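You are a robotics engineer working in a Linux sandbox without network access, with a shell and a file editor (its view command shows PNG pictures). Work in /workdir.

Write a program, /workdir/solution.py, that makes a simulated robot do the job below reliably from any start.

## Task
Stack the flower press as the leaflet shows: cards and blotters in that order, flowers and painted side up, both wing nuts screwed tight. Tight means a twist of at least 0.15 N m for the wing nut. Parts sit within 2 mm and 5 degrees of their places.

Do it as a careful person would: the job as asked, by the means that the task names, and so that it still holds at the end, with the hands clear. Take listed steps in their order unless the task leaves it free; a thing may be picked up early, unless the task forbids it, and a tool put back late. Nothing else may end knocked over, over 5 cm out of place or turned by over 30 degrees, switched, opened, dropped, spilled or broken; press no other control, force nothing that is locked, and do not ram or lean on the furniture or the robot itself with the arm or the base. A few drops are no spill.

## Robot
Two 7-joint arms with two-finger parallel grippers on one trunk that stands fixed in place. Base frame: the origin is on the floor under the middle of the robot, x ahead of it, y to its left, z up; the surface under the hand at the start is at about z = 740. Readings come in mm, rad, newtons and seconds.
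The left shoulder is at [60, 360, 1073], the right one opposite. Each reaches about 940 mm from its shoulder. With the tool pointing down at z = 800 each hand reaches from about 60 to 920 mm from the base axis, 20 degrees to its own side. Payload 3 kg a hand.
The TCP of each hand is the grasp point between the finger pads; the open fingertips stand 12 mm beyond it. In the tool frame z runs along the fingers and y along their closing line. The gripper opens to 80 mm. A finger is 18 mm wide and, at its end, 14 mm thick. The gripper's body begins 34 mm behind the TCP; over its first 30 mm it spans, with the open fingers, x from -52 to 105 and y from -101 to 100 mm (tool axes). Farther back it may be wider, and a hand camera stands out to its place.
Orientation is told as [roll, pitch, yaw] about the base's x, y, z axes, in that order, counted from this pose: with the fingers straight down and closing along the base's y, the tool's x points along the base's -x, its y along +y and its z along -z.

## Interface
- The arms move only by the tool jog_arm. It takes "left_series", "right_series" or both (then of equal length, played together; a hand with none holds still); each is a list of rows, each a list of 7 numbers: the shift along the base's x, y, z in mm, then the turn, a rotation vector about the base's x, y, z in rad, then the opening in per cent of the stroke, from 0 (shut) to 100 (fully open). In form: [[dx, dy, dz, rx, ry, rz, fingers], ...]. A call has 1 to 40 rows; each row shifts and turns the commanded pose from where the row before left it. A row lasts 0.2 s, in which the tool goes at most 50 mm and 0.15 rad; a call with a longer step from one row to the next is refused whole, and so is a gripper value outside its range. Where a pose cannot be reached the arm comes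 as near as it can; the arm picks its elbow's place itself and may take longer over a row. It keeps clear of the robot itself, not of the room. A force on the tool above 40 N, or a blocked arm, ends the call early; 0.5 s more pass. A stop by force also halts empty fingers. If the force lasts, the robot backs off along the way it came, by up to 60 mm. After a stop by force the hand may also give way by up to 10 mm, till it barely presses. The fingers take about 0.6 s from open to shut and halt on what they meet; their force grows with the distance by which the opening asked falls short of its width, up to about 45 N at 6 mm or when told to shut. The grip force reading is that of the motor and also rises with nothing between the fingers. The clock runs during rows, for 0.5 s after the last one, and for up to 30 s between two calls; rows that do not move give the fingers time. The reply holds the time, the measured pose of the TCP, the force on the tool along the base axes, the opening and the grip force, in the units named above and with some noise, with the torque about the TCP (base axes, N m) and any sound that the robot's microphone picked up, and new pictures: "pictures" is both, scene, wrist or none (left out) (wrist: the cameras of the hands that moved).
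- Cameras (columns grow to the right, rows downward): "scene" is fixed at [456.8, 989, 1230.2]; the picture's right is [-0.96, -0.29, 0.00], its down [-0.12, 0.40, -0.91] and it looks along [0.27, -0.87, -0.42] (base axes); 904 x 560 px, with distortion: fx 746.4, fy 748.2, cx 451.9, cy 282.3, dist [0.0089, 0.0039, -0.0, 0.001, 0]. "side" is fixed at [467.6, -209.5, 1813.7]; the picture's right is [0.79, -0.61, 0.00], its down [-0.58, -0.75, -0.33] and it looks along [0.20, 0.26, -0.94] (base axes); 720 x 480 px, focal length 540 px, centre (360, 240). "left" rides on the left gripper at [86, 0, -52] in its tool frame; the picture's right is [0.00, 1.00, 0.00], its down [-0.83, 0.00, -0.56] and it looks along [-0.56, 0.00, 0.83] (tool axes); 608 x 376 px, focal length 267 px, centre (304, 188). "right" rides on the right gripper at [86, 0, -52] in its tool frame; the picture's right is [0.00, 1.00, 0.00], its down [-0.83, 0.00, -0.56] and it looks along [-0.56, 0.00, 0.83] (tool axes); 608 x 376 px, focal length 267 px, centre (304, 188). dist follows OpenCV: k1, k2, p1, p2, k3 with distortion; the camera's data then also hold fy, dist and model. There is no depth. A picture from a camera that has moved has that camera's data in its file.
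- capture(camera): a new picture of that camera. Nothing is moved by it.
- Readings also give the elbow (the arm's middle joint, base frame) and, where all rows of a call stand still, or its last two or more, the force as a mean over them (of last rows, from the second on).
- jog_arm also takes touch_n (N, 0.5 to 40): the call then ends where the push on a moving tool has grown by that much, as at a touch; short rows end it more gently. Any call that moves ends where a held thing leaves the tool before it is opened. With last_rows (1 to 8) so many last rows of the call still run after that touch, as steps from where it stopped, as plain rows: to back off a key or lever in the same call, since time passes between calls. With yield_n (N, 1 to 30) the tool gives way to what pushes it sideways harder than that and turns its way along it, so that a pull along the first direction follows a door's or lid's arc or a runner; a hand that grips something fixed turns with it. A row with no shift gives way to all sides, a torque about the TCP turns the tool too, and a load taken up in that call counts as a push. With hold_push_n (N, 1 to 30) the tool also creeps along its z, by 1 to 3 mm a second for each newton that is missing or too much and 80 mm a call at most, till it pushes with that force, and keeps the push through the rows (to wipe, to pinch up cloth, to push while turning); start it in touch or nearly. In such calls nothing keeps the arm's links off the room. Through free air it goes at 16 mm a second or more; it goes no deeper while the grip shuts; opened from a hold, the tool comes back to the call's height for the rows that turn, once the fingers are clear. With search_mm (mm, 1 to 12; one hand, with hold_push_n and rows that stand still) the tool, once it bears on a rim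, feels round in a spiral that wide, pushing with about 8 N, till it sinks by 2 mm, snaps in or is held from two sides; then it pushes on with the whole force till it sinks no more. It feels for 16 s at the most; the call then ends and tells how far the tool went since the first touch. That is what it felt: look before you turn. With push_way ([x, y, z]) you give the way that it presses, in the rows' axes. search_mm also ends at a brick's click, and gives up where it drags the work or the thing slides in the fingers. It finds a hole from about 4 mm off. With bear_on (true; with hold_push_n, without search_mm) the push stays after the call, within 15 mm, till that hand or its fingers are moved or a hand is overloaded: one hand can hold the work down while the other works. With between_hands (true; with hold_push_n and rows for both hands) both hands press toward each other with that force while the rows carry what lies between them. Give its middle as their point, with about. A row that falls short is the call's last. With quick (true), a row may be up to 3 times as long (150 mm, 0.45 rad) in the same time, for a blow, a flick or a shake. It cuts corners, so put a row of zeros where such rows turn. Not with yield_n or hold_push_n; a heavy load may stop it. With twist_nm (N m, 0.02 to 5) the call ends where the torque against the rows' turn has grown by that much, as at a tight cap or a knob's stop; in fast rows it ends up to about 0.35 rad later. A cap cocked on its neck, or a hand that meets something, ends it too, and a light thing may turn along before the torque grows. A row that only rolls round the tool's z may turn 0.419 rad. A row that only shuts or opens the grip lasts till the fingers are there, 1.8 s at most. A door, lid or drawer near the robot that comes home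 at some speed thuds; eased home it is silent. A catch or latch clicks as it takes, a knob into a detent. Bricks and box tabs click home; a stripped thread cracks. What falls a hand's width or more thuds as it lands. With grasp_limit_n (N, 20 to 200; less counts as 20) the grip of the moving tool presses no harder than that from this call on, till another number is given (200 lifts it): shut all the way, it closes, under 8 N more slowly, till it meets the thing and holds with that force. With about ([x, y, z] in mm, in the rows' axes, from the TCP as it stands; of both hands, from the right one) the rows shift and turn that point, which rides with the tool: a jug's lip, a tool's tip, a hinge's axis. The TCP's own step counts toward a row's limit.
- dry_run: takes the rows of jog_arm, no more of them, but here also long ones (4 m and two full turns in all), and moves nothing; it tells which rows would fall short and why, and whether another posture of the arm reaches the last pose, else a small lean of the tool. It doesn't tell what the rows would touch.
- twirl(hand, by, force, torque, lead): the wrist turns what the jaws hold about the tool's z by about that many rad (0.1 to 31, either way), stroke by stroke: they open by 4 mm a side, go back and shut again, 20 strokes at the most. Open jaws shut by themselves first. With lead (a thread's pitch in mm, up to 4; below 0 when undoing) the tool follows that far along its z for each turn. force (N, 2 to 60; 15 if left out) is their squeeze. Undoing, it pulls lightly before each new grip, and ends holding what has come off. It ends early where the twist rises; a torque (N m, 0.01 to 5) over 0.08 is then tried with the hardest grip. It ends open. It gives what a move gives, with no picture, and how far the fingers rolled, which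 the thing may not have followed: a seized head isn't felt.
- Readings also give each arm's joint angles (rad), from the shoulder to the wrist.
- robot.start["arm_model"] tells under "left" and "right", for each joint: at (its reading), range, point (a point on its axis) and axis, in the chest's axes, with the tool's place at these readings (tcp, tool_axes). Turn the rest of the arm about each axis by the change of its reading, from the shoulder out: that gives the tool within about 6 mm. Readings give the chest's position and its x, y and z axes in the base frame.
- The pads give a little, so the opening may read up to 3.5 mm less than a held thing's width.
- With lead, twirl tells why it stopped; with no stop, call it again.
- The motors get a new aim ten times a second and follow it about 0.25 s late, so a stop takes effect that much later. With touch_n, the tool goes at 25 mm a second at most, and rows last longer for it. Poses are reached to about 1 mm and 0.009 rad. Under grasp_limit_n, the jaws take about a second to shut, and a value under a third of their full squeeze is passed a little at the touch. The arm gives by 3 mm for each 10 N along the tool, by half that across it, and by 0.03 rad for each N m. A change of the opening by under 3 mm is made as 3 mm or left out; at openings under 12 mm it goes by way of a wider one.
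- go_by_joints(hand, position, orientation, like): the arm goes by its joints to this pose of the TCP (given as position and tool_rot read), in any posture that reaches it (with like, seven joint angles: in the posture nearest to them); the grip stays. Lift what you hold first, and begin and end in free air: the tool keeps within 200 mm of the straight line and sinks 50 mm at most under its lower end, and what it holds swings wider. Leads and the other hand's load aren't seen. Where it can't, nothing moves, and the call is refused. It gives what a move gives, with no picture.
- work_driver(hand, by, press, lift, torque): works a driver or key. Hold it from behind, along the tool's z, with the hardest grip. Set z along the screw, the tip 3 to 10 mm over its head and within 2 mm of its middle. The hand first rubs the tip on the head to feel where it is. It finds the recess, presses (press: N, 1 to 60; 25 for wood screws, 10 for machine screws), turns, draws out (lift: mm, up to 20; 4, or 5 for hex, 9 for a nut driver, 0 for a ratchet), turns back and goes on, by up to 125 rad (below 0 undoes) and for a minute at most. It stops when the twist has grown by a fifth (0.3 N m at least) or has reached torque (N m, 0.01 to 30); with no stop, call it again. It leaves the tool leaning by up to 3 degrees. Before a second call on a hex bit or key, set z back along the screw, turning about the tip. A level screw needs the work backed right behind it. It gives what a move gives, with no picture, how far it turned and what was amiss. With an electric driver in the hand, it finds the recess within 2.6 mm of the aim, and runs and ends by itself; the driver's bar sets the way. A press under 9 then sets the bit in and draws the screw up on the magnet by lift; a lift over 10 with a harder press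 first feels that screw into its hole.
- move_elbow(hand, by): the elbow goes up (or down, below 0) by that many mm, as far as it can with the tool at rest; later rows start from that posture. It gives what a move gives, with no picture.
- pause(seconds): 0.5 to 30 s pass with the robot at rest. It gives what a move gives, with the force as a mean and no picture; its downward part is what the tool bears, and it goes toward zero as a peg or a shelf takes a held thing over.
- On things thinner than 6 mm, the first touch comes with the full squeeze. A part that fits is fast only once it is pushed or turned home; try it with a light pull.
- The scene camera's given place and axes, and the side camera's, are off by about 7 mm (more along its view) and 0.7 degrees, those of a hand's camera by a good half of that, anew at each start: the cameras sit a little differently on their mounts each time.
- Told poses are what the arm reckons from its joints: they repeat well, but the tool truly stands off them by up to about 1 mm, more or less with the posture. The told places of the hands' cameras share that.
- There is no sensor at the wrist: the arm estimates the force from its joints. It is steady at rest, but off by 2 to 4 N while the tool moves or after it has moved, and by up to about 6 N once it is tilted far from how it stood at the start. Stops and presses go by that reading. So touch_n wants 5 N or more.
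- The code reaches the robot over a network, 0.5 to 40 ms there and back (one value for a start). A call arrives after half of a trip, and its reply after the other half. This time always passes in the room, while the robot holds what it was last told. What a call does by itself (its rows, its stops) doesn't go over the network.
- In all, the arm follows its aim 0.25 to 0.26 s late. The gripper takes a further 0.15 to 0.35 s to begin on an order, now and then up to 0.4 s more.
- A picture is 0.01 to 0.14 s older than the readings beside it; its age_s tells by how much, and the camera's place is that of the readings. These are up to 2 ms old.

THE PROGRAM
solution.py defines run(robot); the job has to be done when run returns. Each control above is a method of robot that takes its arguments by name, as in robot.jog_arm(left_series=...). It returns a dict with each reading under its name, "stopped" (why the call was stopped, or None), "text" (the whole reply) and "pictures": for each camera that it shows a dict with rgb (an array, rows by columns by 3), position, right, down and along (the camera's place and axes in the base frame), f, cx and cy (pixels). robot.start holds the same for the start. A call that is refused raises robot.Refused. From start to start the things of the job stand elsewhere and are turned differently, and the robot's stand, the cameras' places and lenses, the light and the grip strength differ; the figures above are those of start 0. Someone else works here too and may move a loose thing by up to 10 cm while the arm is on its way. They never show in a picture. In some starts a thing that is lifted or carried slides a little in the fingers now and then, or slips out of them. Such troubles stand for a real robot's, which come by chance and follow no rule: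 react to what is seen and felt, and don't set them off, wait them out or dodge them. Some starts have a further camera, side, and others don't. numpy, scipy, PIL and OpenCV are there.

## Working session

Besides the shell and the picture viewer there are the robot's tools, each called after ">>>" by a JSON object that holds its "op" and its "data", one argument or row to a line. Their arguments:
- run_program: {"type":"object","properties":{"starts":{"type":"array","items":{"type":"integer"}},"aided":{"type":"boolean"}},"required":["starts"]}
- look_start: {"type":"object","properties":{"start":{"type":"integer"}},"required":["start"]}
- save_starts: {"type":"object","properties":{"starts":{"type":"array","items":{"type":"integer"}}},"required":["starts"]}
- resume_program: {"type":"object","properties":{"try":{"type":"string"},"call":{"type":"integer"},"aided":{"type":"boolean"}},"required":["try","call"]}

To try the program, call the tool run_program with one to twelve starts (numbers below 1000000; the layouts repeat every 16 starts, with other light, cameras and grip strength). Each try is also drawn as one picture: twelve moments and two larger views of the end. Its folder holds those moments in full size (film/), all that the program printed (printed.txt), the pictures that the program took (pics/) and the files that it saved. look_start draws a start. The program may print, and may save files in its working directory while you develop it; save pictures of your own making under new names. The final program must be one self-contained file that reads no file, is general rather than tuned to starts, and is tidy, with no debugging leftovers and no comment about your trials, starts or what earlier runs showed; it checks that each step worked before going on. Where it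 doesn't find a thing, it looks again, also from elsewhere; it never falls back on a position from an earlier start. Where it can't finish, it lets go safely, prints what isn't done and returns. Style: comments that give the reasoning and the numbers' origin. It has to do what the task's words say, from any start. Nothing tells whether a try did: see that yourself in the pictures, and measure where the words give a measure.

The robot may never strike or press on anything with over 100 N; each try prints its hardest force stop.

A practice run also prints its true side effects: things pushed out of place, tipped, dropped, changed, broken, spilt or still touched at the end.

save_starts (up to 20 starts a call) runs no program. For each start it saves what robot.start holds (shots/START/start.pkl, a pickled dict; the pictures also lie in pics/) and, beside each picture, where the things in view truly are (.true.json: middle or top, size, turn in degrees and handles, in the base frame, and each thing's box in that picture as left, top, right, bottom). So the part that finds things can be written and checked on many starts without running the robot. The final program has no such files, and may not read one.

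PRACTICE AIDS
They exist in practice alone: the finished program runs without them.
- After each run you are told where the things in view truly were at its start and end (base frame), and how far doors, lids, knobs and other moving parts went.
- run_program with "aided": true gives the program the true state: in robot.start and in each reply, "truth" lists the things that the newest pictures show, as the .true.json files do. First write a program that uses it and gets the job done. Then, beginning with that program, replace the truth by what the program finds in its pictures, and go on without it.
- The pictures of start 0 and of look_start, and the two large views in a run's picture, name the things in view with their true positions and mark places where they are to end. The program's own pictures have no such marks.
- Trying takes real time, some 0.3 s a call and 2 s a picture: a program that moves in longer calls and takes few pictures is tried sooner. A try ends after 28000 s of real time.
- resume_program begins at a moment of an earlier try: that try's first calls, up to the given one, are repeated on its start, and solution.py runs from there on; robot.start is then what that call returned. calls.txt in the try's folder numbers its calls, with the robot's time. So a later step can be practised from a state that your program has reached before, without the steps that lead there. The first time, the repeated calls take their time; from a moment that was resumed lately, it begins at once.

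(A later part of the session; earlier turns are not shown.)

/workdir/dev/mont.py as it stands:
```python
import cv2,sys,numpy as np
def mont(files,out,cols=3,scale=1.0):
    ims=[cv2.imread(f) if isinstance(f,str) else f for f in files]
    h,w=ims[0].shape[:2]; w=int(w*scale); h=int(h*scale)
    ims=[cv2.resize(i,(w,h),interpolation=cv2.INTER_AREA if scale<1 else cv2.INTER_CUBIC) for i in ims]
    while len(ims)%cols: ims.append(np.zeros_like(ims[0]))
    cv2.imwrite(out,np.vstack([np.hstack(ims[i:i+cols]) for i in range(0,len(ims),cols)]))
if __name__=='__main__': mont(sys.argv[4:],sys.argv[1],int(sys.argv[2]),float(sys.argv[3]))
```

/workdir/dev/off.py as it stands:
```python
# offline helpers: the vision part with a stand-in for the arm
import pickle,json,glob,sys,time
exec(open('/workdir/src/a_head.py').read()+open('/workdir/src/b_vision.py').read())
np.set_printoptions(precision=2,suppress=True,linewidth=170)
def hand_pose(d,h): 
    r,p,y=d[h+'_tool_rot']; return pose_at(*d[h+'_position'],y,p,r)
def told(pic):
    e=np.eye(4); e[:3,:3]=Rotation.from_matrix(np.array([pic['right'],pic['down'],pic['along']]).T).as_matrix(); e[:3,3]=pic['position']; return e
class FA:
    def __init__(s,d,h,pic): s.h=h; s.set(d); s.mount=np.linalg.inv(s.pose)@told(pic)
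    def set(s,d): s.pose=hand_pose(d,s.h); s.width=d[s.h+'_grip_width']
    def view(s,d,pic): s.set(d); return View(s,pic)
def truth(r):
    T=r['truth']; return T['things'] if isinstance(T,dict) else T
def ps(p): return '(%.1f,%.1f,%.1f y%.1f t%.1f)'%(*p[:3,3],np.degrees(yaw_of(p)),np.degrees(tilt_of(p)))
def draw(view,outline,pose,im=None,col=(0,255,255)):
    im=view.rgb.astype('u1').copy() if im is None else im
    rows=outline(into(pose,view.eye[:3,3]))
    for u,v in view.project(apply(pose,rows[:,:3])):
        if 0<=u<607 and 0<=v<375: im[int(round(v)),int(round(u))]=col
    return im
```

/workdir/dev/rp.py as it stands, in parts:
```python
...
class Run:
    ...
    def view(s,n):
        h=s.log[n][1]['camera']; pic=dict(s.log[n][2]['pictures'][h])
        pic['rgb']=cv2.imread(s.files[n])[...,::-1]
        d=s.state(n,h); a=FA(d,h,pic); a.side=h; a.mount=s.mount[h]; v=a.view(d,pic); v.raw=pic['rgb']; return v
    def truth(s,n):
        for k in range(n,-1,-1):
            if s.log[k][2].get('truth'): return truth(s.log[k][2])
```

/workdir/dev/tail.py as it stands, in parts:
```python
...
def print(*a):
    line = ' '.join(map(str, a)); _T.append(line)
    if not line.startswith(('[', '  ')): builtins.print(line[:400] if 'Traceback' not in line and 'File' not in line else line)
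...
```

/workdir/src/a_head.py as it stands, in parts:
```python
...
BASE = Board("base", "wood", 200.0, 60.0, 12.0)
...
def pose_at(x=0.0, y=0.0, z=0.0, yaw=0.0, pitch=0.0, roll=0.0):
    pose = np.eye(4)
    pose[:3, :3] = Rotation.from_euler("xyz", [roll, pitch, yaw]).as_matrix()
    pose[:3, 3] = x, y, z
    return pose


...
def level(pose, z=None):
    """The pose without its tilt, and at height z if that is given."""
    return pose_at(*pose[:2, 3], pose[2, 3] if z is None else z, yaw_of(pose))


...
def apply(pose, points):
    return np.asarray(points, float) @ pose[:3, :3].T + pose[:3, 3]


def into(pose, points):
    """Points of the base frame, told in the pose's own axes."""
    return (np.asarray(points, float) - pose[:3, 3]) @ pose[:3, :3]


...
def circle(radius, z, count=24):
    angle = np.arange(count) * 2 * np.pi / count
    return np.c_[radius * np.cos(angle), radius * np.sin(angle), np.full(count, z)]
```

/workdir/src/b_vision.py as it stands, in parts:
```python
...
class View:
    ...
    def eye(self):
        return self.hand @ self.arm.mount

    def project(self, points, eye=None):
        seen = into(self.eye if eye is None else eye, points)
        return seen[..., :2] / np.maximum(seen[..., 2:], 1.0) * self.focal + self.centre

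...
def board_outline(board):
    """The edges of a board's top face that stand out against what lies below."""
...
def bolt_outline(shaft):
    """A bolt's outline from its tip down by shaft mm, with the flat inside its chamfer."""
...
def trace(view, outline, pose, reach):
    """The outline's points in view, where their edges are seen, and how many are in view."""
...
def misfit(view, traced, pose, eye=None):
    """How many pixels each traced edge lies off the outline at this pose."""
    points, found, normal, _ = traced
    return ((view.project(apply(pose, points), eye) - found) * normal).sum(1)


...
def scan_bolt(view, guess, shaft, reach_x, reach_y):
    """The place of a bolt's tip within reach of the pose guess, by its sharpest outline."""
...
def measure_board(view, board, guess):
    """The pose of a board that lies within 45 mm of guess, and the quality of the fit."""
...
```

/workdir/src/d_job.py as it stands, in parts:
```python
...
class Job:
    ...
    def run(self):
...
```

```bash
cd /workdir && head -32 runs/015_start5/trace.txt | cut -c1-170; echo; head -50 runs/015_start3/trace.txt | cut -c1-170
```

```text
[16 t28] calibrate left 0.35 [-87.6   3.5  52.6]
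[26 t44] calibrate right 0.16 [-81.6  -1.2  51.3]
[29 t51] survey press (622.0,133.0,797.0 y84.0 t0.0) leaflet (915.0,241.0,740.0 y-4.0 t0.0) sheets 8 nuts [[714.0, 171.0], [838.0, 58.0]]
[31 t68] measure_board base (627.1,137.2,750.8 y-95.6 t0.9) q0.97
[33 t69] measure_board base (627.2,136.8,750.6 y-95.6 t1.1) q0.99
[33 t69] locate_bolts left (627.1,138.0,797.0 y-95.5 t0.0) off [[-84.1, -0.3], [79.9, 0.1]]
[35 t73] choose_site False
[37 t76] measure_board base (627.3,136.7,750.3 y-95.7 t1.1) q0.93
[37 t76] locate_bolts left (627.2,137.9,797.0 y-95.5 t0.0) off [[-84.0, -0.5], [79.9, 0.0]]
[39 t79] measure_board card (538.4,493.5,757.8 y-93.5 t0.1) q0.95
[45 t90] measure_held (8.5,-0.2,-3.1 y0.1 t0.3) was (8.5,0.1,-2.9 y0.4 t0.0)
[53 t97] measure_held (8.6,-0.2,-3.3 y0.2 t0.5) was (8.5,-0.2,-3.1 y0.1 t0.3)
[61 t104] measure_held (8.6,-0.1,-3.1 y0.2 t0.5) was (8.6,-0.2,-3.3 y0.2 t0.5)
[69 t111] measure_held (8.7,-0.0,-3.1 y0.3 t0.7) was (8.6,-0.1,-3.1 y0.2 t0.5)
[77 t118] measure_held (8.6,-0.2,-3.2 y0.2 t0.4) was (8.7,-0.0,-3.1 y0.3 t0.7)
Trying again to lay the card: its holes don't go over the bolts.
[93 t138] measure_board card (539.2,493.2,757.7 y-93.4 t0.2) q0.93
[95 t141] measure_board base (627.2,137.2,750.5 y-95.7 t0.9) q0.93
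[95 t141] locate_bolts left (626.7,138.5,797.0 y-95.2 t0.0) off [[-84.0, -1.2], [80.0, 0.0]]
[97 t144] measure_board card (539.0,493.0,758.0 y-93.4 t0.2) q0.92
[104 t156] measure_held (8.8,-0.2,-3.0 y0.2 t0.4) was (9.0,0.1,-2.6 y0.3 t0.2)
[111 t162] measure_held (8.9,-0.2,-3.2 y0.2 t0.4) was (8.8,-0.2,-3.0 y0.2 t0.4)
[119 t169] measure_held (8.9,-0.2,-3.1 y0.2 t0.3) was (8.9,-0.2,-3.2 y0.2 t0.4)
[127 t176] measure_held (8.9,-0.1,-3.1 y0.3 t0.3) was (8.9,-0.2,-3.1 y0.2 t0.3)
[135 t183] measure_held (8.9,-0.2,-3.2 y0.2 t0.3) was (8.9,-0.1,-3.1 y0.3 t0.3)
Trying again to lay the card: its holes don't go over the bolts.
[151 t203] measure_board card (539.2,493.0,757.7 y-92.9 t0.3) q0.98
[153 t206] measure_board base (627.4,137.7,750.7 y-95.6 t0.9) q0.94
[153 t206] locate_bolts left (627.1,139.0,797.0 y-95.3 t0.0) off [[-83.9, -1.0], [80.1, 0.0]]
[155 t209] measure_board card (539.0,492.9,757.8 y-92.9 t0.3) q0.99
[161 t220] measure_held (9.0,-0.2,-3.0 y0.0 t0.4) was (9.1,0.0,-3.0 y0.1 t0.2)
[169 t227] measure_held (9.1,-0.2,-3.0 y0.1 t0.3) was (9.0,-0.2,-3.0 y0.0 t0.4)

[16 t30] calibrate left 0.23 [-86.1   0.5  49.3]
[28 t48] calibrate right 0.30 [-81.    0.4  42. ]
[31 t58] survey press (679.0,151.0,797.0 y12.0 t0.0) leaflet (942.0,82.0,740.0 y-6.0 t0.0) sheets 8 nuts [[529.0, 152.0], [692.0, 37.0]]
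[33 t72] measure_board base (686.8,160.4,751.6 y10.5 t0.1) q1.00
[35 t74] measure_board base (686.9,160.3,751.6 y10.4 t0.1) q1.00
[35 t74] locate_bolts left (685.9,160.0,797.0 y10.5 t0.0) off [[-83.1, -0.1], [80.9, -0.0]]
[37 t76] choose_site (645.9,120.0,797.0 y10.5 t0.0)
[39 t78] measure_board base (687.0,160.3,751.6 y10.4 t0.1) q0.98
[39 t78] locate_bolts left (685.9,160.0,797.0 y10.5 t0.0) off [[-83.2, -0.1], [80.8, -0.0]]
[50 t92] measure_board base (647.2,119.3,751.5 y10.4 t0.2) q0.97
[50 t92] locate_bolts left (646.1,119.1,797.0 y10.5 t0.0) off [[-83.3, -0.1], [80.7, 0.0]]
[52 t94] choose_site False
[54 t96] measure_board base (646.8,119.7,751.6 y10.5 t0.2) q0.99
[54 t96] locate_bolts left (645.7,119.5,797.0 y10.5 t0.0) off [[-83.2, -0.1], [80.8, 0.0]]
[56 t100] measure_board card (547.8,382.6,757.6 y-80.4 t0.3) q0.95
[62 t111] measure_held (9.9,-0.1,-2.1 y-0.1 t0.5) was (9.9,-0.0,-2.2 y-0.1 t0.4)
[73 t123] measure_board card (645.8,119.4,755.8 y11.0 t0.3) q0.76
[76 t133] measure_board card (646.1,120.4,758.1 y10.7 t1.1) q0.76
[80 t138] measure_board card (645.2,119.5,760.8 y10.4 t2.3) q0.71
[83 t146] measure_board card (632.1,399.4,758.0 y-79.3 t0.1) q0.89
[85 t148] measure_board card (800.7,432.9,757.8 y-77.4 t0.4) q0.84
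[87 t151] measure_board card (800.8,433.0,757.7 y-77.4 t0.4) q0.99
[90 t158] measure_board card (800.8,433.0,757.7 y102.6 t0.4) q0.00
Trying again to lay the pansy blotter: the press is not to be seen.
[93 t164] measure_board card (645.8,119.6,761.2 y10.5 t2.3) q0.63
[97 t170] measure_board card (645.0,119.3,761.3 y10.7 t2.3) q0.70
[100 t178] measure_board card (632.3,399.7,758.0 y-79.4 t0.7) q0.87
[102 t180] measure_board card (632.1,399.4,757.7 y-79.4 t0.8) q0.95
[105 t188] measure_board card (632.6,401.0,757.3 y101.5 t0.6) q0.96
[105 t188] locate_bolts right (632.9,400.0,797.0 y101.2 t0.0) off [[-82.8, -0.0], [81.2, -0.9]]
[107 t192] measure_board pansy blotter (725.3,-197.7,756.9 y96.9 t0.1) q1.00
Trying again to lay the pansy blotter: the right arm can't get there.
[123 t219] measure_board pansy blotter (724.5,-197.5,757.2 y97.0 t0.1) q1.00
[125 t224] measure_board card (633.0,400.5,758.2 y101.1 t0.3) q1.00
[130 t235] measure_board card (632.3,399.4,757.8 y-79.3 t0.3) q0.90
[132 t238] measure_board card (801.2,433.0,758.3 y-77.3 t0.4) q0.87
[134 t241] measure_board card (800.8,433.0,757.9 y-77.4 t0.3) q1.00
[136 t242] measure_board card (716.6,416.1,757.3 y-78.3 t0.5) q0.91
[138 t245] measure_board card (716.8,416.2,757.6 y-78.3 t0.3) q0.97
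[141 t252] measure_board card (720.2,418.0,757.6 y100.5 t0.2) q0.96
[141 t252] locate_bolts right (719.7,419.1,797.0 y99.9 t0.0) off [[-81.0, 1.1], [83.0, -0.7]]
[143 t256] measure_board pansy blotter (724.4,-197.3,757.1 y97.0 t0.1) q0.99
Trying again to lay the pansy blotter: the right arm can't get there.
[160 t282] measure_board pansy blotter (724.3,-197.4,757.3 y97.0 t0.1) q1.00
[162 t285] measure_board card (719.6,419.5,756.6 y101.6 t0.1) q1.00
[162 t285] locate_bolts right (719.1,420.6,797.0 y101.0 t0.0) off [[-80.8, 1.1], [83.1, -0.7]]
[164 t288] measure_board pansy blotter (724.2,-197.2,757.1 y97.0 t0.1) q0.99
Trying again to lay the pansy blotter: the right arm can't get there.
[180 t313] measure_board pansy blotter (724.4,-196.8,757.3 y96.8 t0.1) q0.99
[182 t317] measure_board card (719.4,419.2,756.4 y101.9 t0.1) q0.96
```

```bash
cd /workdir && ls runs/015_start0/film; cd dev; python3 - <<'EOF'
from rp import *
R=Run('015_start0')
for n in range(252,352):
    nm,kw,r=R.log[n]
    if nm!='jog_arm': print(n,nm); continue
    s=np.array(kw['left_series'])
    if n<270 or n>286: print(n,'t%.0f'%r['time_s'],len(s),s[:,:3].sum(0).round(1),'%.2f'%s[:,5].sum(),'%.0f'%s[-1,6],{k:v for k,v in kw.items() if 'series' not in k},r['left_position'],'%.2f'%r['left_tool_rot'][2],r['left_contact_force'],r['left_wrist_torque'][2],r['left_grip_width'],r['stopped'] or '')
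EOF
```

```text
00_0s.png
01_46s.png
02_83s.png
03_123s.png
04_157s.png
05_224s.png
06_284s.png
07_395s.png
08_493s.png
09_675s.png
10_792s.png
11_913s.png
252 t401 3 [0. 0. 0.] 0.00 60 {} [600.2, 208.1, 808.9] -1.84 [-1.4, 0.1, 3.1] -0.14 48.3 
253 t402 3 [ 0.   0.  26.1] 0.00 75 {} [600.6, 209.0, 833.1] -1.84 [1.0, -0.6, 1.3] 0.2 60.3 
254 t403 3 [-13.6 -48.3   1.9] -0.00 75 {} [586.5, 160.3, 835.2] -1.85 [0.7, 0.9, 1.3] 0.18 60.3 
255 capture
256 t409 24 [13.8 48.6 -0.2] 3.12 60 {} [600.5, 208.8, 835.2] 1.28 [-0.5, 1.0, 2.1] 0.24 48.3 
257 t410 4 [ -0.2   0.1 -26.3] -0.00 60 {} [600.7, 209.1, 808.4] 1.27 [-0.5, 0.1, 2.3] 0.05 48.3 
258 t413 3 [0. 0. 0.] 0.00 0 {'grasp_limit_n': 30} [600.6, 209.1, 808.5] 1.27 [-0.2, 0.1, 2.7] 0.09 11.5 
259 t417 16 [0. 0. 0.] -3.12 0 {'hold_push_n': 6} [600.5, 208.7, 808.1] -1.84 [-0.5, -1.7, 7.2] 0.02 11.3 
260 t418 3 [0. 0. 0.] 0.00 60 {} [600.5, 208.6, 808.1] -1.84 [1.4, -0.1, 1.2] -0.02 48.3 
261 t421 11 [0. 0. 0.] 3.14 60 {} [600.1, 209.0, 805.5] 1.31 [-0.3, 0.5, 1.2] 0.09 48.3 
262 t422 2 [ 0.2 -0.1  2.9] -0.01 60 {} [600.5, 208.8, 808.5] 1.30 [-0.6, 1.7, 0.8] 0.14 48.3 
263 t425 3 [0. 0. 0.] 0.00 0 {'grasp_limit_n': 30} [600.4, 208.8, 808.5] 1.30 [-0.7, 1.7, 0.9] 0.15 11.3 
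264 t429 16 [0. 0. 0.] -3.14 0 {'hold_push_n': 6} [600.5, 209.3, 808.0] -1.85 [-2.2, 0.4, 7.8] 0.09 11.3 
265 t430 3 [0. 0. 0.] 0.00 60 {} [600.5, 209.3, 808.0] -1.85 [0.3, 0.0, 1.0] 0.06 48.3 
266 t433 11 [0. 0. 0.] 3.14 60 {} [600.5, 209.5, 805.5] 1.30 [0.7, -1.2, 1.5] -0.14 48.3 
267 t434 2 [-0.2 -0.6  2.4] -0.01 60 {} [600.7, 208.6, 807.7] 1.28 [1.1, -0.7, 1.0] 0.03 48.3 
268 t435 2 [-0.4  0.3  0.2] 0.00 60 {} [599.9, 208.7, 807.4] 1.28 [1.3, 0.0, 0.8] 0.09 48.3 
269 t438 3 [0. 0. 0.] 0.00 0 {'grasp_limit_n': 30} [600.1, 208.8, 807.9] 1.28 [1.0, -0.3, 0.6] 0.0 11.3 
287 t475 2 [0.2 0.6 2.8] -0.01 60 {} [599.8, 209.0, 806.9] 1.28 [-0.3, -1.0, 0.9] -0.05 48.3 
288 t476 2 [ 0.5 -0.1 -0.5] 0.01 60 {} [600.7, 209.2, 805.9] 1.29 [0.0, -0.7, 1.7] 0.02 48.3 
289 t478 3 [0. 0. 0.] 0.00 0 {'grasp_limit_n': 30} [600.9, 208.7, 805.8] 1.29 [0.4, -0.6, 1.5] -0.09 11.5 
290 t482 16 [0. 0. 0.] -3.14 0 {'hold_push_n': 6} [601.1, 208.5, 805.4] -1.84 [-1.1, -3.1, 2.6] 0.02 11.5 
291 t484 3 [0. 0. 0.] 0.00 60 {} [601.1, 208.9, 802.8] -1.84 [-0.1, -1.7, -0.1] 0.17 47.6 
292 t486 11 [0. 0. 0.] 3.14 60 {} [600.9, 209.2, 802.7] 1.30 [0.1, -1.5, 0.7] 0.11 47.6 
293 t487 2 [-0.6 -0.3  3.2] -0.01 60 {} [599.7, 207.5, 805.5] 1.29 [0.9, -0.4, 0.7] 0.07 47.6 
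294 t488 2 [0.6 1.4 0.4] 0.00 60 {} [601.0, 209.8, 806.8] 1.29 [-0.7, 0.9, 0.3] -0.02 47.6 
295 t489 2 [-0.7 -0.9 -0.9] 0.00 60 {} [599.6, 209.7, 805.7] 1.29 [-0.3, 1.3, 0.3] 0.11 47.6 
296 t490 2 [ 0.7 -0.8  0.2] 0.00 60 {} [600.9, 208.0, 805.7] 1.29 [-0.6, 1.1, 0.3] 0.08 47.6 
297 t493 3 [0. 0. 0.] 0.00 0 {'grasp_limit_n': 30} [600.8, 208.1, 805.6] 1.29 [-0.7, 1.2, 0.4] 0.07 11.3 
298 t496 16 [0. 0. 0.] -3.14 0 {'hold_push_n': 6} [601.3, 208.8, 805.2] -1.84 [-0.9, 1.9, 3.9] 0.02 11.3 
299 t498 3 [0. 0. 0.] 0.00 60 {} [601.3, 208.8, 805.2] -1.84 [-0.2, -0.5, 0.1] -0.01 48.3 
300 t501 11 [0. 0. 0.] 3.14 60 {} [600.6, 208.6, 802.5] 1.30 [0.0, 0.8, 0.3] 0.11 48.3 
301 t502 2 [-0.3  0.3  2.9] -0.00 60 {} [600.7, 208.0, 805.8] 1.30 [0.1, 0.6, 1.2] 0.08 48.3 
302 t503 2 [-0.4  0.9 -0.4] 0.00 60 {} [600.3, 209.4, 805.7] 1.30 [-0.5, 0.6, 1.2] -0.05 48.3 
303 t505 3 [0. 0. 0.] 0.00 0 {'grasp_limit_n': 30} [600.4, 209.3, 805.8] 1.30 [-0.1, 0.3, 1.3] -0.02 11.3 
304 t509 16 [0. 0. 0.] -3.14 0 {'hold_push_n': 6} [600.1, 208.3, 805.4] -1.84 [-3.0, -1.0, 6.7] -0.01 11.3 
305 t511 3 [0. 0. 0.] 0.00 60 {} [600.0, 208.2, 805.4] -1.84 [-0.5, 0.6, 2.0] 0.0 48.3 
306 t514 11 [0. 0. 0.] 3.14 60 {} [600.0, 210.0, 802.9] 1.30 [0.4, 1.2, 0.6] 0.09 48.3 
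307 t515 2 [ 0.3 -1.1  2. ] -0.00 60 {} [600.1, 208.5, 805.2] 1.29 [1.3, 1.4, 1.0] 0.11 48.3 
308 t516 3 [0. 0. 0.] 0.00 0 {'grasp_limit_n': 200} [600.1, 208.6, 805.1] 1.29 [0.4, 2.5, 2.1] 0.17 11.0 
309 t518 6 [0. 0. 0.] -0.45 0 {'hold_push_n': 26, 'twist_nm': 0.4} [600.2, 208.7, 804.9] 0.85 [-8.2, 5.0, 24.3] 0.09 11.0 
310 t520 6 [0. 0. 0.] -0.45 0 {'hold_push_n': 26, 'twist_nm': 0.4} [600.6, 208.6, 804.4] 0.40 [-11.7, 3.9, 23.9] 0.01 11.0 
311 t522 6 [0. 0. 0.] -0.45 0 {'hold_push_n': 26, 'twist_nm': 0.4} [600.9, 208.7, 804.3] -0.05 [-9.5, 6.4, 27.3] 0.0 11.0 
312 t523 6 [0. 0. 0.] -0.45 0 {'hold_push_n': 26, 'twist_nm': 0.4} [601.1, 208.7, 804.1] -0.50 [-9.3, 4.7, 24.9] -0.04 11.0 
313 t525 6 [0. 0. 0.] -0.45 0 {'hold_push_n': 26, 'twist_nm': 0.4} [601.3, 208.7, 804.0] -0.94 [-7.3, 5.6, 26.6] 0.07 11.0 
314 t527 6 [0. 0. 0.] -0.45 0 {'hold_push_n': 26, 'twist_nm': 0.4} [601.6, 208.7, 804.0] -1.40 [-9.8, 6.1, 27.8] -0.03 11.0 
315 t528 6 [0. 0. 0.] -0.45 0 {'hold_push_n': 26, 'twist_nm': 0.4} [601.8, 208.6, 803.9] -1.84 [-8.3, 6.5, 27.0] -0.08 11.0 
316 t530 3 [0. 0. 0.] 0.00 60 {} [602.4, 208.6, 804.0] -1.84 [-1.6, 2.3, 0.9] 0.02 48.1 
317 t533 11 [0. 0. 0.] 3.14 60 {} [601.4, 206.3, 798.6] 1.29 [-4.6, -2.9, 16.0] -0.16 48.8 
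318 t534 2 [-1.1  2.6  5.8] 0.01 60 {} [599.5, 210.4, 799.8] 1.30 [-0.9, -3.1, 4.4] -0.05 48.1 
319 t535 2 [ 0.8 -1.5  4.6] -0.01 60 {} [599.7, 209.2, 802.7] 1.30 [-0.9, -0.9, 1.5] 0.2 48.1 
320 t536 2 [ 0.6 -0.3  1.7] 0.00 60 {} [600.8, 209.1, 804.3] 1.30 [-1.0, -0.2, 0.1] -0.09 48.1 
321 t538 3 [0. 0. 0.] 0.00 0 {'grasp_limit_n': 200} [601.1, 208.9, 804.7] 1.30 [0.1, -0.5, 1.4] -0.02 10.6 
322 t539 6 [0. 0. 0.] -0.45 0 {'hold_push_n': 26, 'twist_nm': 0.4} [601.6, 208.6, 804.7] 0.85 [-5.7, 1.7, 25.3] 0.17 10.6 
323 t541 6 [0. 0. 0.] -0.45 0 {'hold_push_n': 26, 'twist_nm': 0.4} [602.0, 208.3, 804.5] 0.40 [-4.4, 1.5, 23.6] -0.01 10.6 
324 t543 6 [0. 0. 0.] -0.45 0 {'hold_push_n': 26, 'twist_nm': 0.4} [602.3, 207.9, 804.4] -0.05 [-6.2, 1.4, 25.2] -0.02 10.6 
325 t545 6 [0. 0. 0.] -0.45 0 {'hold_push_n': 26, 'twist_nm': 0.4} [602.3, 207.5, 804.2] -0.50 [-5.5, 0.1, 27.1] 0.04 10.6 
326 t546 6 [0. 0. 0.] -0.45 0 {'hold_push_n': 26, 'twist_nm': 0.4} [602.3, 207.1, 804.0] -0.95 [-7.4, -2.3, 27.4] 0.03 10.6 
327 t548 6 [0. 0. 0.] -0.45 0 {'hold_push_n': 26, 'twist_nm': 0.4} [602.0, 206.9, 803.9] -1.40 [-6.6, -0.5, 26.8] 0.0 10.6 
328 t550 6 [0. 0. 0.] -0.45 0 {'hold_push_n': 26, 'twist_nm': 0.4} [601.8, 207.0, 803.7] -1.85 [-7.7, -1.0, 28.1] -0.04 10.6 
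329 t553 3 [0. 0. 0.] 0.00 60 {} [602.4, 208.2, 803.7] -1.85 [0.9, -0.8, 1.3] 0.03 47.6 
330 t556 11 [0. 0. 0.] 3.14 60 {} [603.7, 209.4, 799.0] 1.30 [1.2, 4.3, 13.6] 0.03 47.6 
331 t556 2 [-3.4 -0.5  4.9] -0.01 60 {} [598.8, 208.7, 799.3] 1.29 [1.1, 1.5, 4.9] -0.04 47.6 
332 t558 2 [1.5 0.2 4.6] -0.00 60 {} [598.8, 208.5, 802.0] 1.28 [0.5, 1.3, 1.2] -0.03 47.6 
333 t558 2 [1.5 0.4 1.9] 0.01 60 {} [600.2, 208.9, 803.2] 1.29 [0.1, 1.4, 1.3] -0.01 47.6 
334 t559 2 [0.1 0.  0.7] 0.00 60 {} [600.6, 208.9, 804.1] 1.29 [-0.5, 1.5, 0.6] 0.1 47.6 
335 t561 3 [0. 0. 0.] 0.00 0 {'grasp_limit_n': 200} [600.4, 209.0, 804.3] 1.29 [-0.5, 0.8, 0.9] 0.16 10.6 
336 t563 6 [0. 0. 0.] -0.45 0 {'hold_push_n': 26, 'twist_nm': 0.4} [600.1, 209.2, 804.1] 0.85 [-12.6, 3.3, 26.2] 0.11 10.6 
337 t564 6 [0. 0. 0.] -0.45 0 {'hold_push_n': 26, 'twist_nm': 0.4} [600.0, 209.6, 804.1] 0.40 [-12.3, 2.4, 25.4] -0.08 10.6 
338 t566 6 [0. 0. 0.] -0.45 0 {'hold_push_n': 26, 'twist_nm': 0.4} [600.0, 210.0, 803.9] -0.04 [-10.5, 6.6, 27.2] 0.02 10.6 
339 t568 6 [0. 0. 0.] -0.45 0 {'hold_push_n': 26, 'twist_nm': 0.4} [600.0, 210.5, 803.8] -0.50 [-10.7, 5.0, 25.7] 0.04 10.6 
340 t570 6 [0. 0. 0.] -0.45 0 {'hold_push_n': 26, 'twist_nm': 0.4} [600.5, 210.8, 803.7] -0.94 [-7.7, 4.0, 24.9] 0.24 10.6 
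341 t572 3 [0. 0. 0.] 0.00 60 {} [600.4, 211.0, 803.6] -0.95 [-0.3, -0.5, 0.1] 0.23 47.6 
342 t573 1 [0. 0. 0.] 0.00 60 {} [600.9, 210.3, 799.1] -0.94 [-6.5, 3.9, 17.8] 0.19 47.6 
343 t574 2 [-0.6 -1.4  4.4] -0.00 60 {} [600.8, 209.7, 799.2] -0.94 [-1.0, 4.0, 8.1] 0.22 47.6 
344 t575 2 [-0.5 -0.8  4.3] -0.00 60 {} [599.3, 206.7, 801.2] -0.95 [-0.2, 0.2, 0.7] 0.03 47.6 
345 t576 2 [1.  2.2 2.3] 0.01 60 {} [600.4, 209.2, 803.0] -0.94 [-0.1, 0.1, 0.4] 0.06 47.6 
346 t577 3 [0. 0. 0.] 0.00 0 {'grasp_limit_n': 200} [599.9, 209.3, 803.0] -0.94 [-2.5, 0.8, 0.3] 0.07 10.6 
347 t579 6 [0. 0. 0.] -0.45 0 {'hold_push_n': 26, 'twist_nm': 0.4} [600.1, 209.3, 802.9] -1.39 [-10.4, 4.3, 27.9] 0.22 10.6 
348 t581 6 [0. 0. 0.] -0.45 0 {'hold_push_n': 26, 'twist_nm': 0.4} [600.3, 209.3, 802.8] -1.83 [-11.2, 3.3, 26.4] 0.43 10.6 
349 t583 3 [0. 0. 0.] 0.00 60 {} [601.3, 209.7, 803.1] -1.83 [-0.3, 1.1, 1.5] 0.05 48.5 
350 t584 3 [ 0.   0.  31.9] 0.00 60 {} [600.6, 209.5, 824.2] -1.84 [-0.4, 0.3, 0.0] -0.25 48.5 
351 t585 2 [ 0.7  0.2 10.8] 0.01 60 {} [600.3, 209.3, 835.2] -1.84 [0.3, 0.1, -0.2] 0.0 48.5 
```

View /workdir/runs/015_start0/film.png

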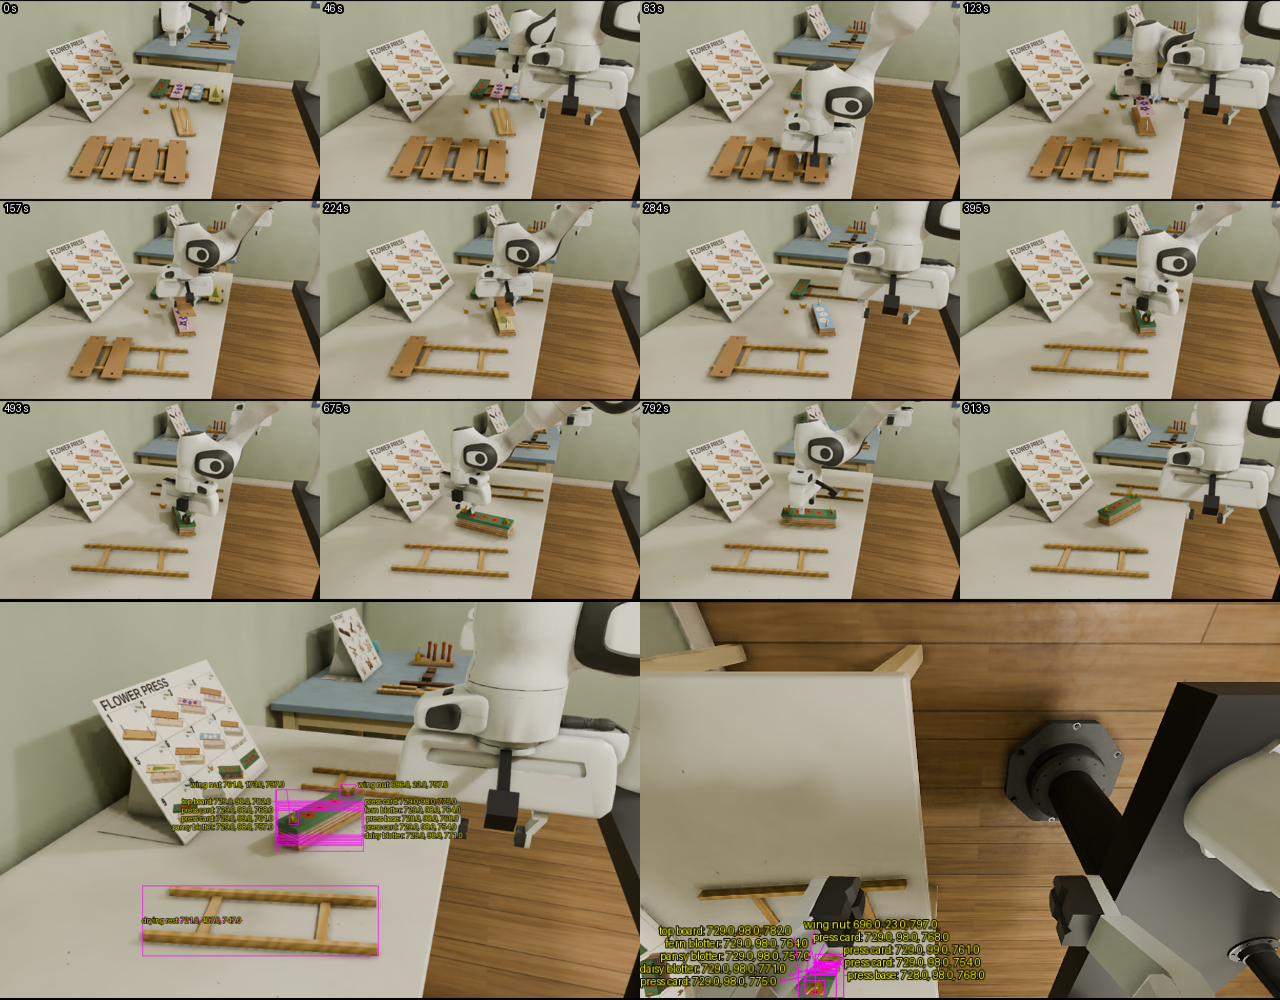

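```bash
cd /workdir/dev; python3 - <<'EOF'
from rp import *
R=Run('015_start0')
print([k for k in R.log[316][2].keys()])
for n in (315,316,317): print(n,R.log[n][2]['text'][:700],'\n')
print(R.log[255][2]['text'][:300],list(R.log[255][2].keys()))
for n,(nm,kw,r) in enumerate(R.log):
    if r.get('stopped') and n>480: print(n,r['stopped'],'|',r['text'][:300])
# twist noise on the idle arm
tz=np.array([r['right_wrist_torque'] for nm,kw,r in R.log[240:500] if 'right_wrist_torque' in r]); print(tz.std(0),tz.mean(0),np.corrcoef(tz[1:,2],tz[:-1,2])[0,1])
EOF
```

```text
['stopped', 'text', 'time_s', 'left_position', 'left_tool_rot', 'left_contact_force', 'left_mean force', 'left_wrist_torque', 'left_grip_width', 'left_grasp_force', 'left_joint angles', 'left_elbow', 'right_position', 'right_tool_rot', 'right_contact_force', 'right_mean force', 'right_wrist_torque', 'right_grip_width', 'right_grasp_force', 'right_joint angles', 'right_elbow', "left joints allow a turn about the tool's z of", 'chest position', 'chest axes', 'truth', 'pictures']
315 time_s: 528.3
left_position: [601.8, 208.6, 803.9]
left_tool_rot: [0.005, -0.002, -1.843]
left_contact_force: [-8.3, 6.5, 27.0]
left_wrist_torque: [-0.02, -0.08, -0.08]
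left_grip_width: 11.0
left_grasp_force: 44.8
left_joint angles: [-0.148, 0.539, 0.394, 2.149, -0.405, 0.52, -1.293]
left_elbow: [289.9, 362.2, 1304.8]
right_position: [429.0, -480.2, 980.6]
right_tool_rot: [0.005, -0.002, 1.574]
right_contact_force: [1.2, -1.3, 0.5]
right_wrist_torque: [-0.17, -0.05, 0.06]
right_grip_width: 69.7
right_grasp_force: 0.1
right_joint angles: [0.716, -0.649, -1.045, 2.651, -0.681, 0.983, -1.375]
right_elbow: [-13.1, -518.0, 1350.0]
left joints allow a turn about the tool's z of: [2.793, -4.363]
ch 

316 time_s: 530.5
left_position: [602.4, 208.6, 804.0]
left_tool_rot: [0.003, -0.002, -1.843]
left_contact_force: [-1.6, 2.3, 0.9]
left_mean force: [-1.97, 2.15, 1.11]
left_wrist_torque: [-0.33, -0.08, 0.02]
left_grip_width: 48.1
left_grasp_force: 0.1
left_joint angles: [-0.148, 0.539, 0.394, 2.149, -0.405, 0.522, -1.293]
left_elbow: [289.9, 362.2, 1304.8]
right_position: [429.6, -480.1, 980.4]
right_tool_rot: [0.005, -0.002, 1.574]
right_contact_force: [1.6, -1.6, 0.8]
right_mean force: [1.63, -1.58, 0.74]
right_wrist_torque: [0.05, 0.1, -0.06]
right_grip_width: 69.7
right_grasp_force: 0.0
right_joint angles: [0.716, -0.649, -1.045, 2.651, -0.681, 0.983, -1.375]
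right_elbow: [-13.1, -518.0, 135 

317 time_s: 533.3
left_position: [601.4, 206.3, 798.6]
left_tool_rot: [-0.018, 0.007, 1.293]
left_contact_force: [-4.6, -2.9, 16.0]
left_wrist_torque: [0.13, -0.39, -0.16]
left_grip_width: 48.8
left_grasp_force: 3.4
left_joint angles: [0.51, 0.518, -0.215, 2.164, 0.253, 0.464, 1.391]
left_elbow: [265.8, 265.0, 1307.0]
right_position: [429.2, -480.2, 980.5]
right_tool_rot: [0.005, -0.002, 1.574]
right_contact_force: [1.9, -1.2, 0.0]
right_wrist_torque: [-0.08, 0.04, 0.1]
right_grip_width: 69.7
right_grasp_force: 0.2
right_joint angles: [0.716, -0.649, -1.045, 2.651, -0.681, 0.983, -1.375]
right_elbow: [-13.1, -518.0, 1350.0]
left joints allow a turn about the tool's z of: [5.934, -1.222]
chest po 

taken ['stopped', 'text', 'taken', 'truth', 'pictures']
531 stopped in row 5 (left hand): the torque grew by the amount asked; the commanded pose is now the measured one | time_s: 897.4
left_position: [760.8, 170.0, 803.3]
left_tool_rot: [0.001, -0.005, -1.274]
left_contact_force: [-3.5, 2.0, 4.7]
left_wrist_torque: [-0.27, -0.18, -0.07]
left_grip_width: 10.6
left_grasp_force: 45.2
left_joint angles: [0.058, 0.916, 0.267, 1.41, -0.278, 0.85, -0.866]
left_elbow: [357.0
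538 stopped in row 3 (left hand): the torque grew by the amount asked; the commanded pose is now the measured one | time_s: 907.1
left_position: [760.6, 172.5, 803.5]
left_tool_rot: [0.007, -0.002, -1.705]
left_contact_force: [-0.7, -0.4, 1.0]
left_wrist_torque: [0.34, -0.25, 0.2]
left_grip_width: 10.6
left_grasp_force: 45.2
left_joint angles: [-0.002, 0.925, 0.34, 1.415, -0.36, 0.855, -1.257]
left_elbow: [359.0,
[0.12 0.11 0.07] [-0.12 -0.11  0.02] 0.7981213803615355
```

```bash
cd /workdir/dev; python3 - <<'EOF'
from rp import *
R=Run('015_start0')
tz=np.array([[r['time_s'],r['right_wrist_torque'][2]] for nm,kw,r in R.log[260:520] if 'right_wrist_torque' in r]); print(tz[:60,1]); print(tz[:,1].std(),[round(np.corrcoef(tz[k:,1],tz[:-k,1])[0,1],2) for k in (1,2,3,5)])
for run,ns in(('015_start5',(33,37,95)),('015_start3',(54,73,76,80,93))):
  R=Run(run); out=[]
  for n in ns:
    v=R.view(n); T={t['name']:t for t in R.truth(n)}; b=T['press base']; print(run,n,b)
    out.append(cv2.resize(v.raw[...,::-1],None,fx=1.4,fy=1.4,interpolation=cv2.INTER_CUBIC))
  from mont import mont
  mont(out[:4] if len(out)<4 else out[:4],f'../pics/m{1 if run[-1]=="5" else 2}.png',2)
EOF
```

```text
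[ 0.08  0.   -0.02 -0.01  0.    0.    0.03  0.03  0.03  0.05  0.05  0.06  0.1   0.11  0.09  0.08  0.1   0.12  0.08  0.09  0.07  0.11  0.12  0.13  0.13  0.13  0.02 -0.01
  0.01  0.   -0.02  0.    0.   -0.03 -0.01 -0.02  0.   -0.02 -0.01 -0.02 -0.02 -0.06 -0.01 -0.01 -0.01 -0.01 -0.03  0.01  0.02  0.05  0.07  0.07  0.05  0.09  0.07  0.06
 -0.06  0.1   0.09  0.07]
0.07306501436114872 [np.float64(0.83), np.float64(0.77), np.float64(0.69), np.float64(0.54)]
015_start5 33 {'name': 'press base', 'centre': [627.0, 141.0, 768.0], 'size': [200.0, 60.0, 57.0], 'yaw': 84.0, 'tilt': 0, 'foot_top_z': [740.0, 797.0]}
015_start5 37 {'name': 'press base', 'centre': [627.0, 141.0, 768.0], 'size': [200.0, 60.0, 57.0], 'yaw': 84.0, 'tilt': 0, 'foot_top_z': [740.0, 797.0]}
015_start5 95 {'name': 'press base', 'centre': [627.0, 141.0, 768.0], 'size': [200.0, 60.0, 57.0], 'yaw': 84.0, 'tilt': 0, 'foot_top_z': [740.0, 797.0]}
015_start3 54 {'name': 'press base', 'centre': [645.0, 119.0, 768.0], 'size': [200.0, 60.0, 57.0], 'yaw': 11.0, 'tilt': 0, 'foot_top_z': [740.0, 797.0]}
015_start3 73 {'name': 'press base', 'centre': [645.0, 119.0, 768.0], 'size': [200.0, 60.0, 57.0], 'yaw': 11.0, 'tilt': 0, 'foot_top_z': [740.0, 797.0]}
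015_start3 76 {'name': 'press base', 'centre': [645.0, 119.0, 768.0], 'size': [200.0, 60.0, 57.0], 'yaw': 11.0, 'tilt': 0, 'foot_top_z': [740.0, 797.0]}
015_start3 80 {'name': 'press base', 'centre': [645.0, 119.0, 768.0], 'size': [200.0, 60.0, 57.0], 'yaw': 11.0, 'tilt': 0, 'foot_top_z': [740.0, 797.0]}
015_start3 93 {'name': 'press base', 'centre': [645.0, 119.0, 768.0], 'size': [200.0, 60.0, 57.0], 'yaw': 11.0, 'tilt': 0, 'foot_top_z': [740.0, 797.0]}
```

View /workdir/pics/m2.png

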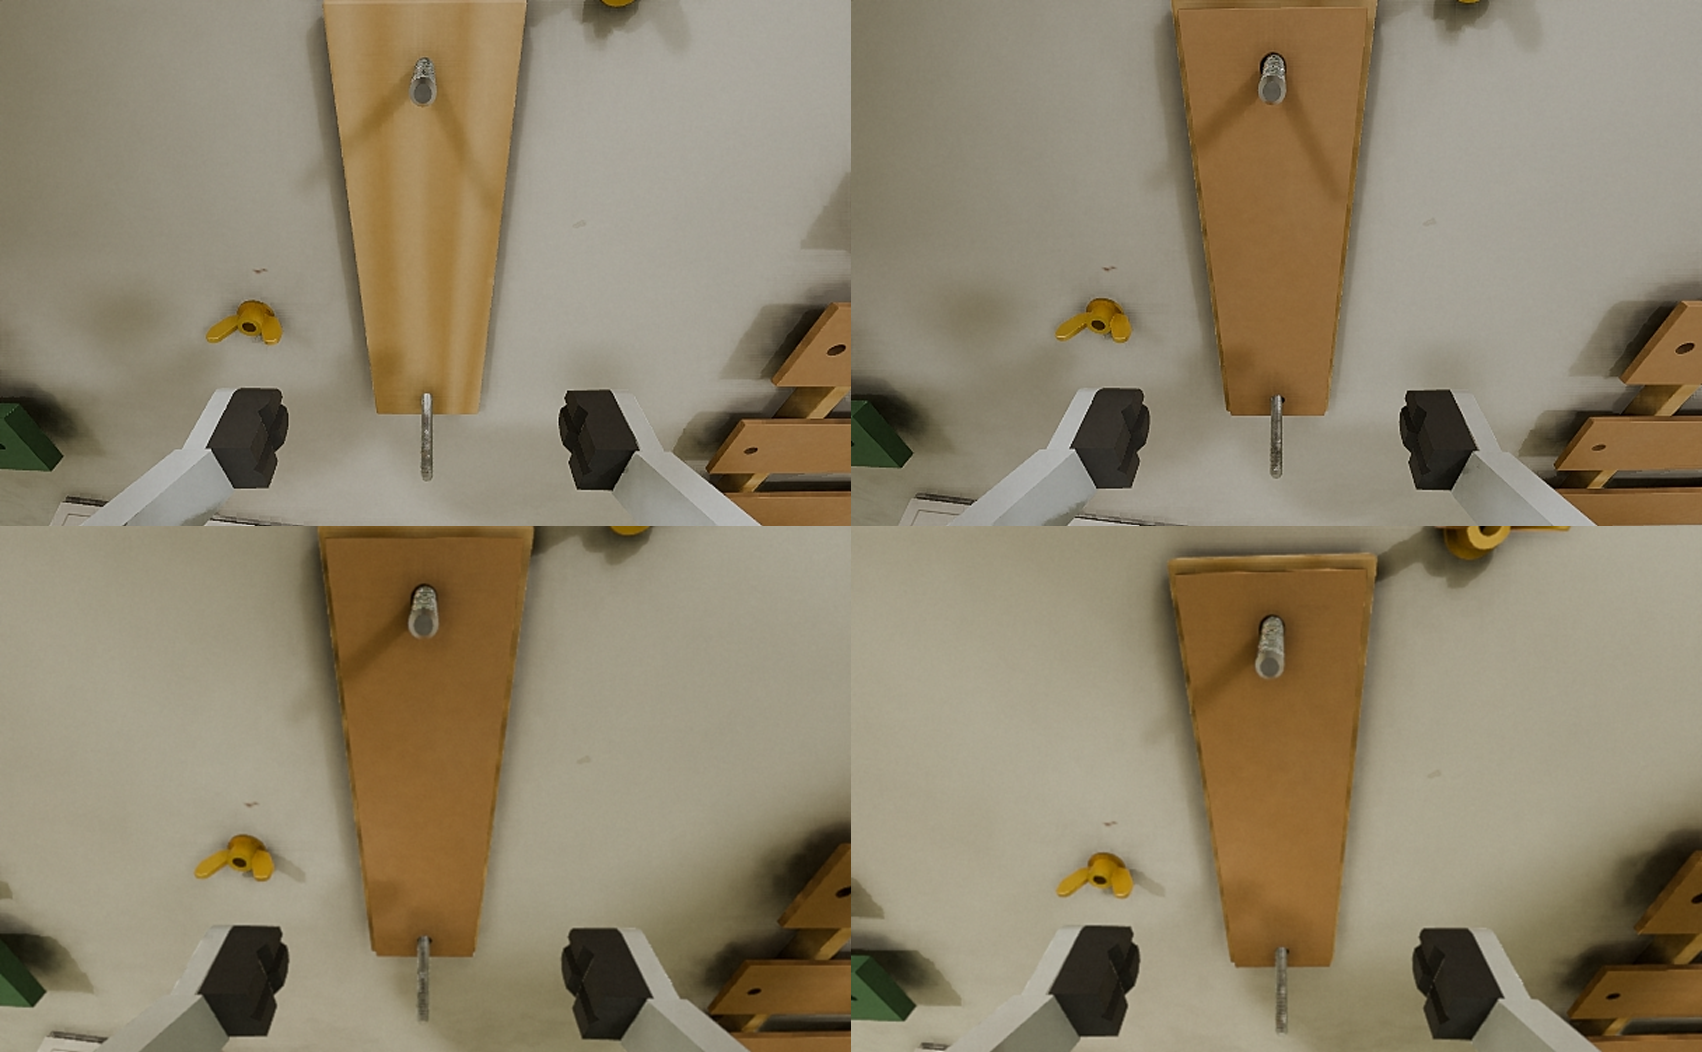

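```bash
cd /workdir/dev; python3 - <<'EOF'
from rp import *
from mont import mont
R=Run('015_start5'); out=[]
for n,g in((37,pose_at(627,140.5,752,np.radians(-95.6))),):
    v=R.view(n)
    p,q=measure_board(v,BASE,g); print(ps(p),q)
    t=trace(v,board_outline(BASE),p,3); print(np.c_[t[0][:,:2],misfit(v,t,p)][::4].round(1).tolist())
    for end in(-1,1): print(scan_bolt(v,level(g,797)@pose_at(end*82),25,4,4))
    im=cv2.resize(v.raw[...,::-1],None,fx=3,fy=3,interpolation=cv2.INTER_CUBIC)
    def dots(ol,pose,col):
        rows=ol(into(pose,v.eye[:3,3]))
        for u in v.project(apply(pose,rows[:,:3])): cv2.circle(im,tuple(np.round(u*3+1).astype(int)),1,col,-1)
    dots(board_outline(BASE),p,(255,0,0)); dots(board_outline(BASE),g,(0,0,255))
    for end in(-1,1): dots(bolt_outline(25),level(g,797)@pose_at(end*82),(0,0,255))
    out.append(im[:,600:1250])
for n in (45,51):
    v=R.view(n); out.append(cv2.resize(v.raw[...,::-1],None,fx=3,fy=3,interpolation=cv2.INTER_CUBIC)[:,600:1250])
mont(out,'../pics/m1.png',3)
for n in range(44,60):
    nm,kw,r=R.log[n]
    if nm=='jog_arm': print(n,np.array(kw['left_series'])[:,:3].sum(0).round(1),r['left_position'],r['left_contact_force'],r['stopped'])
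EOF
```

```text
(627.3,136.7,750.3 y-95.7 t1.1) 0.9305555555555556
[[-90.0, 30.0, -0.0], [-65.2, 30.0, 0.1], [-40.3, 30.0, -0.0], [-15.5, 30.0, -0.0], [9.3, 30.0, -0.0], [34.1, 30.0, 0.1], [59.0, 30.0, 0.3], [83.8, 30.0, 0.4], [100.0, -14.0, -0.0], [100.0, 2.0, 0.3], [100.0, 18.0, 0.0], [-77.6, -30.0, 0.2], [-52.8, -30.0, 0.2], [-27.9, -30.0, -1.4], [-3.1, -30.0, -1.3], [21.7, -30.0, -0.3], [46.6, -30.0, -0.1], [71.4, -30.0, 0.5]]
[635.81 223.14 797.  ]
[619.74  62.34 797.  ]
44 [  89.  -355.9    0. ] [627.8, 146.5, 821.8] [0.3, 2.0, -0.7] None
46 [  0.5  -0.1 -13.8] [627.7, 145.9, 807.7] [1.0, 1.2, 1.0] None
47 [0.6 0.5 0.3] [628.5, 146.8, 808.8] [0.6, 1.0, 0.1] None
48 [-0.2 -0.4 -0.8] [628.4, 146.9, 807.5] [0.7, 0.9, 0.4] None
49 [-0.1 -0.5  0.5] [628.0, 145.8, 807.6] [1.3, 1.4, 0.0] None
50 [  0.   0. -12.] [628.5, 145.6, 803.3] [0.2, 0.9, 1.8] stopped in row 6 (left hand): the force on the tool changed by as much as was asked; the commanded pose now lies on the row's line, as far along as the tool got
52 [0.  0.  8.8] [628.2, 145.9, 812.1] [0.0, 0.9, -1.3] None
54 [ 0.5  0.6 -3.9] [628.8, 146.0, 808.1] [0.1, 1.0, 0.1] None
55 [-0.1  0.5  0.1] [628.9, 146.4, 808.2] [-0.1, 0.9, 0.2] None
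56 [-0.2  0.1  0. ] [627.8, 147.2, 808.1] [0.3, 0.2, -1.1] None
57 [ 0.9 -0.7  0.1] [629.4, 146.3, 808.4] [-0.3, 1.6, -0.9] None
58 [  0.   0. -12.] [629.3, 146.2, 803.4] [0.0, 1.6, 1.4] stopped in row 6 (left hand): the force on the tool changed by as much as was asked; the commanded pose now lies on the row's line, as far along as the tool got
```

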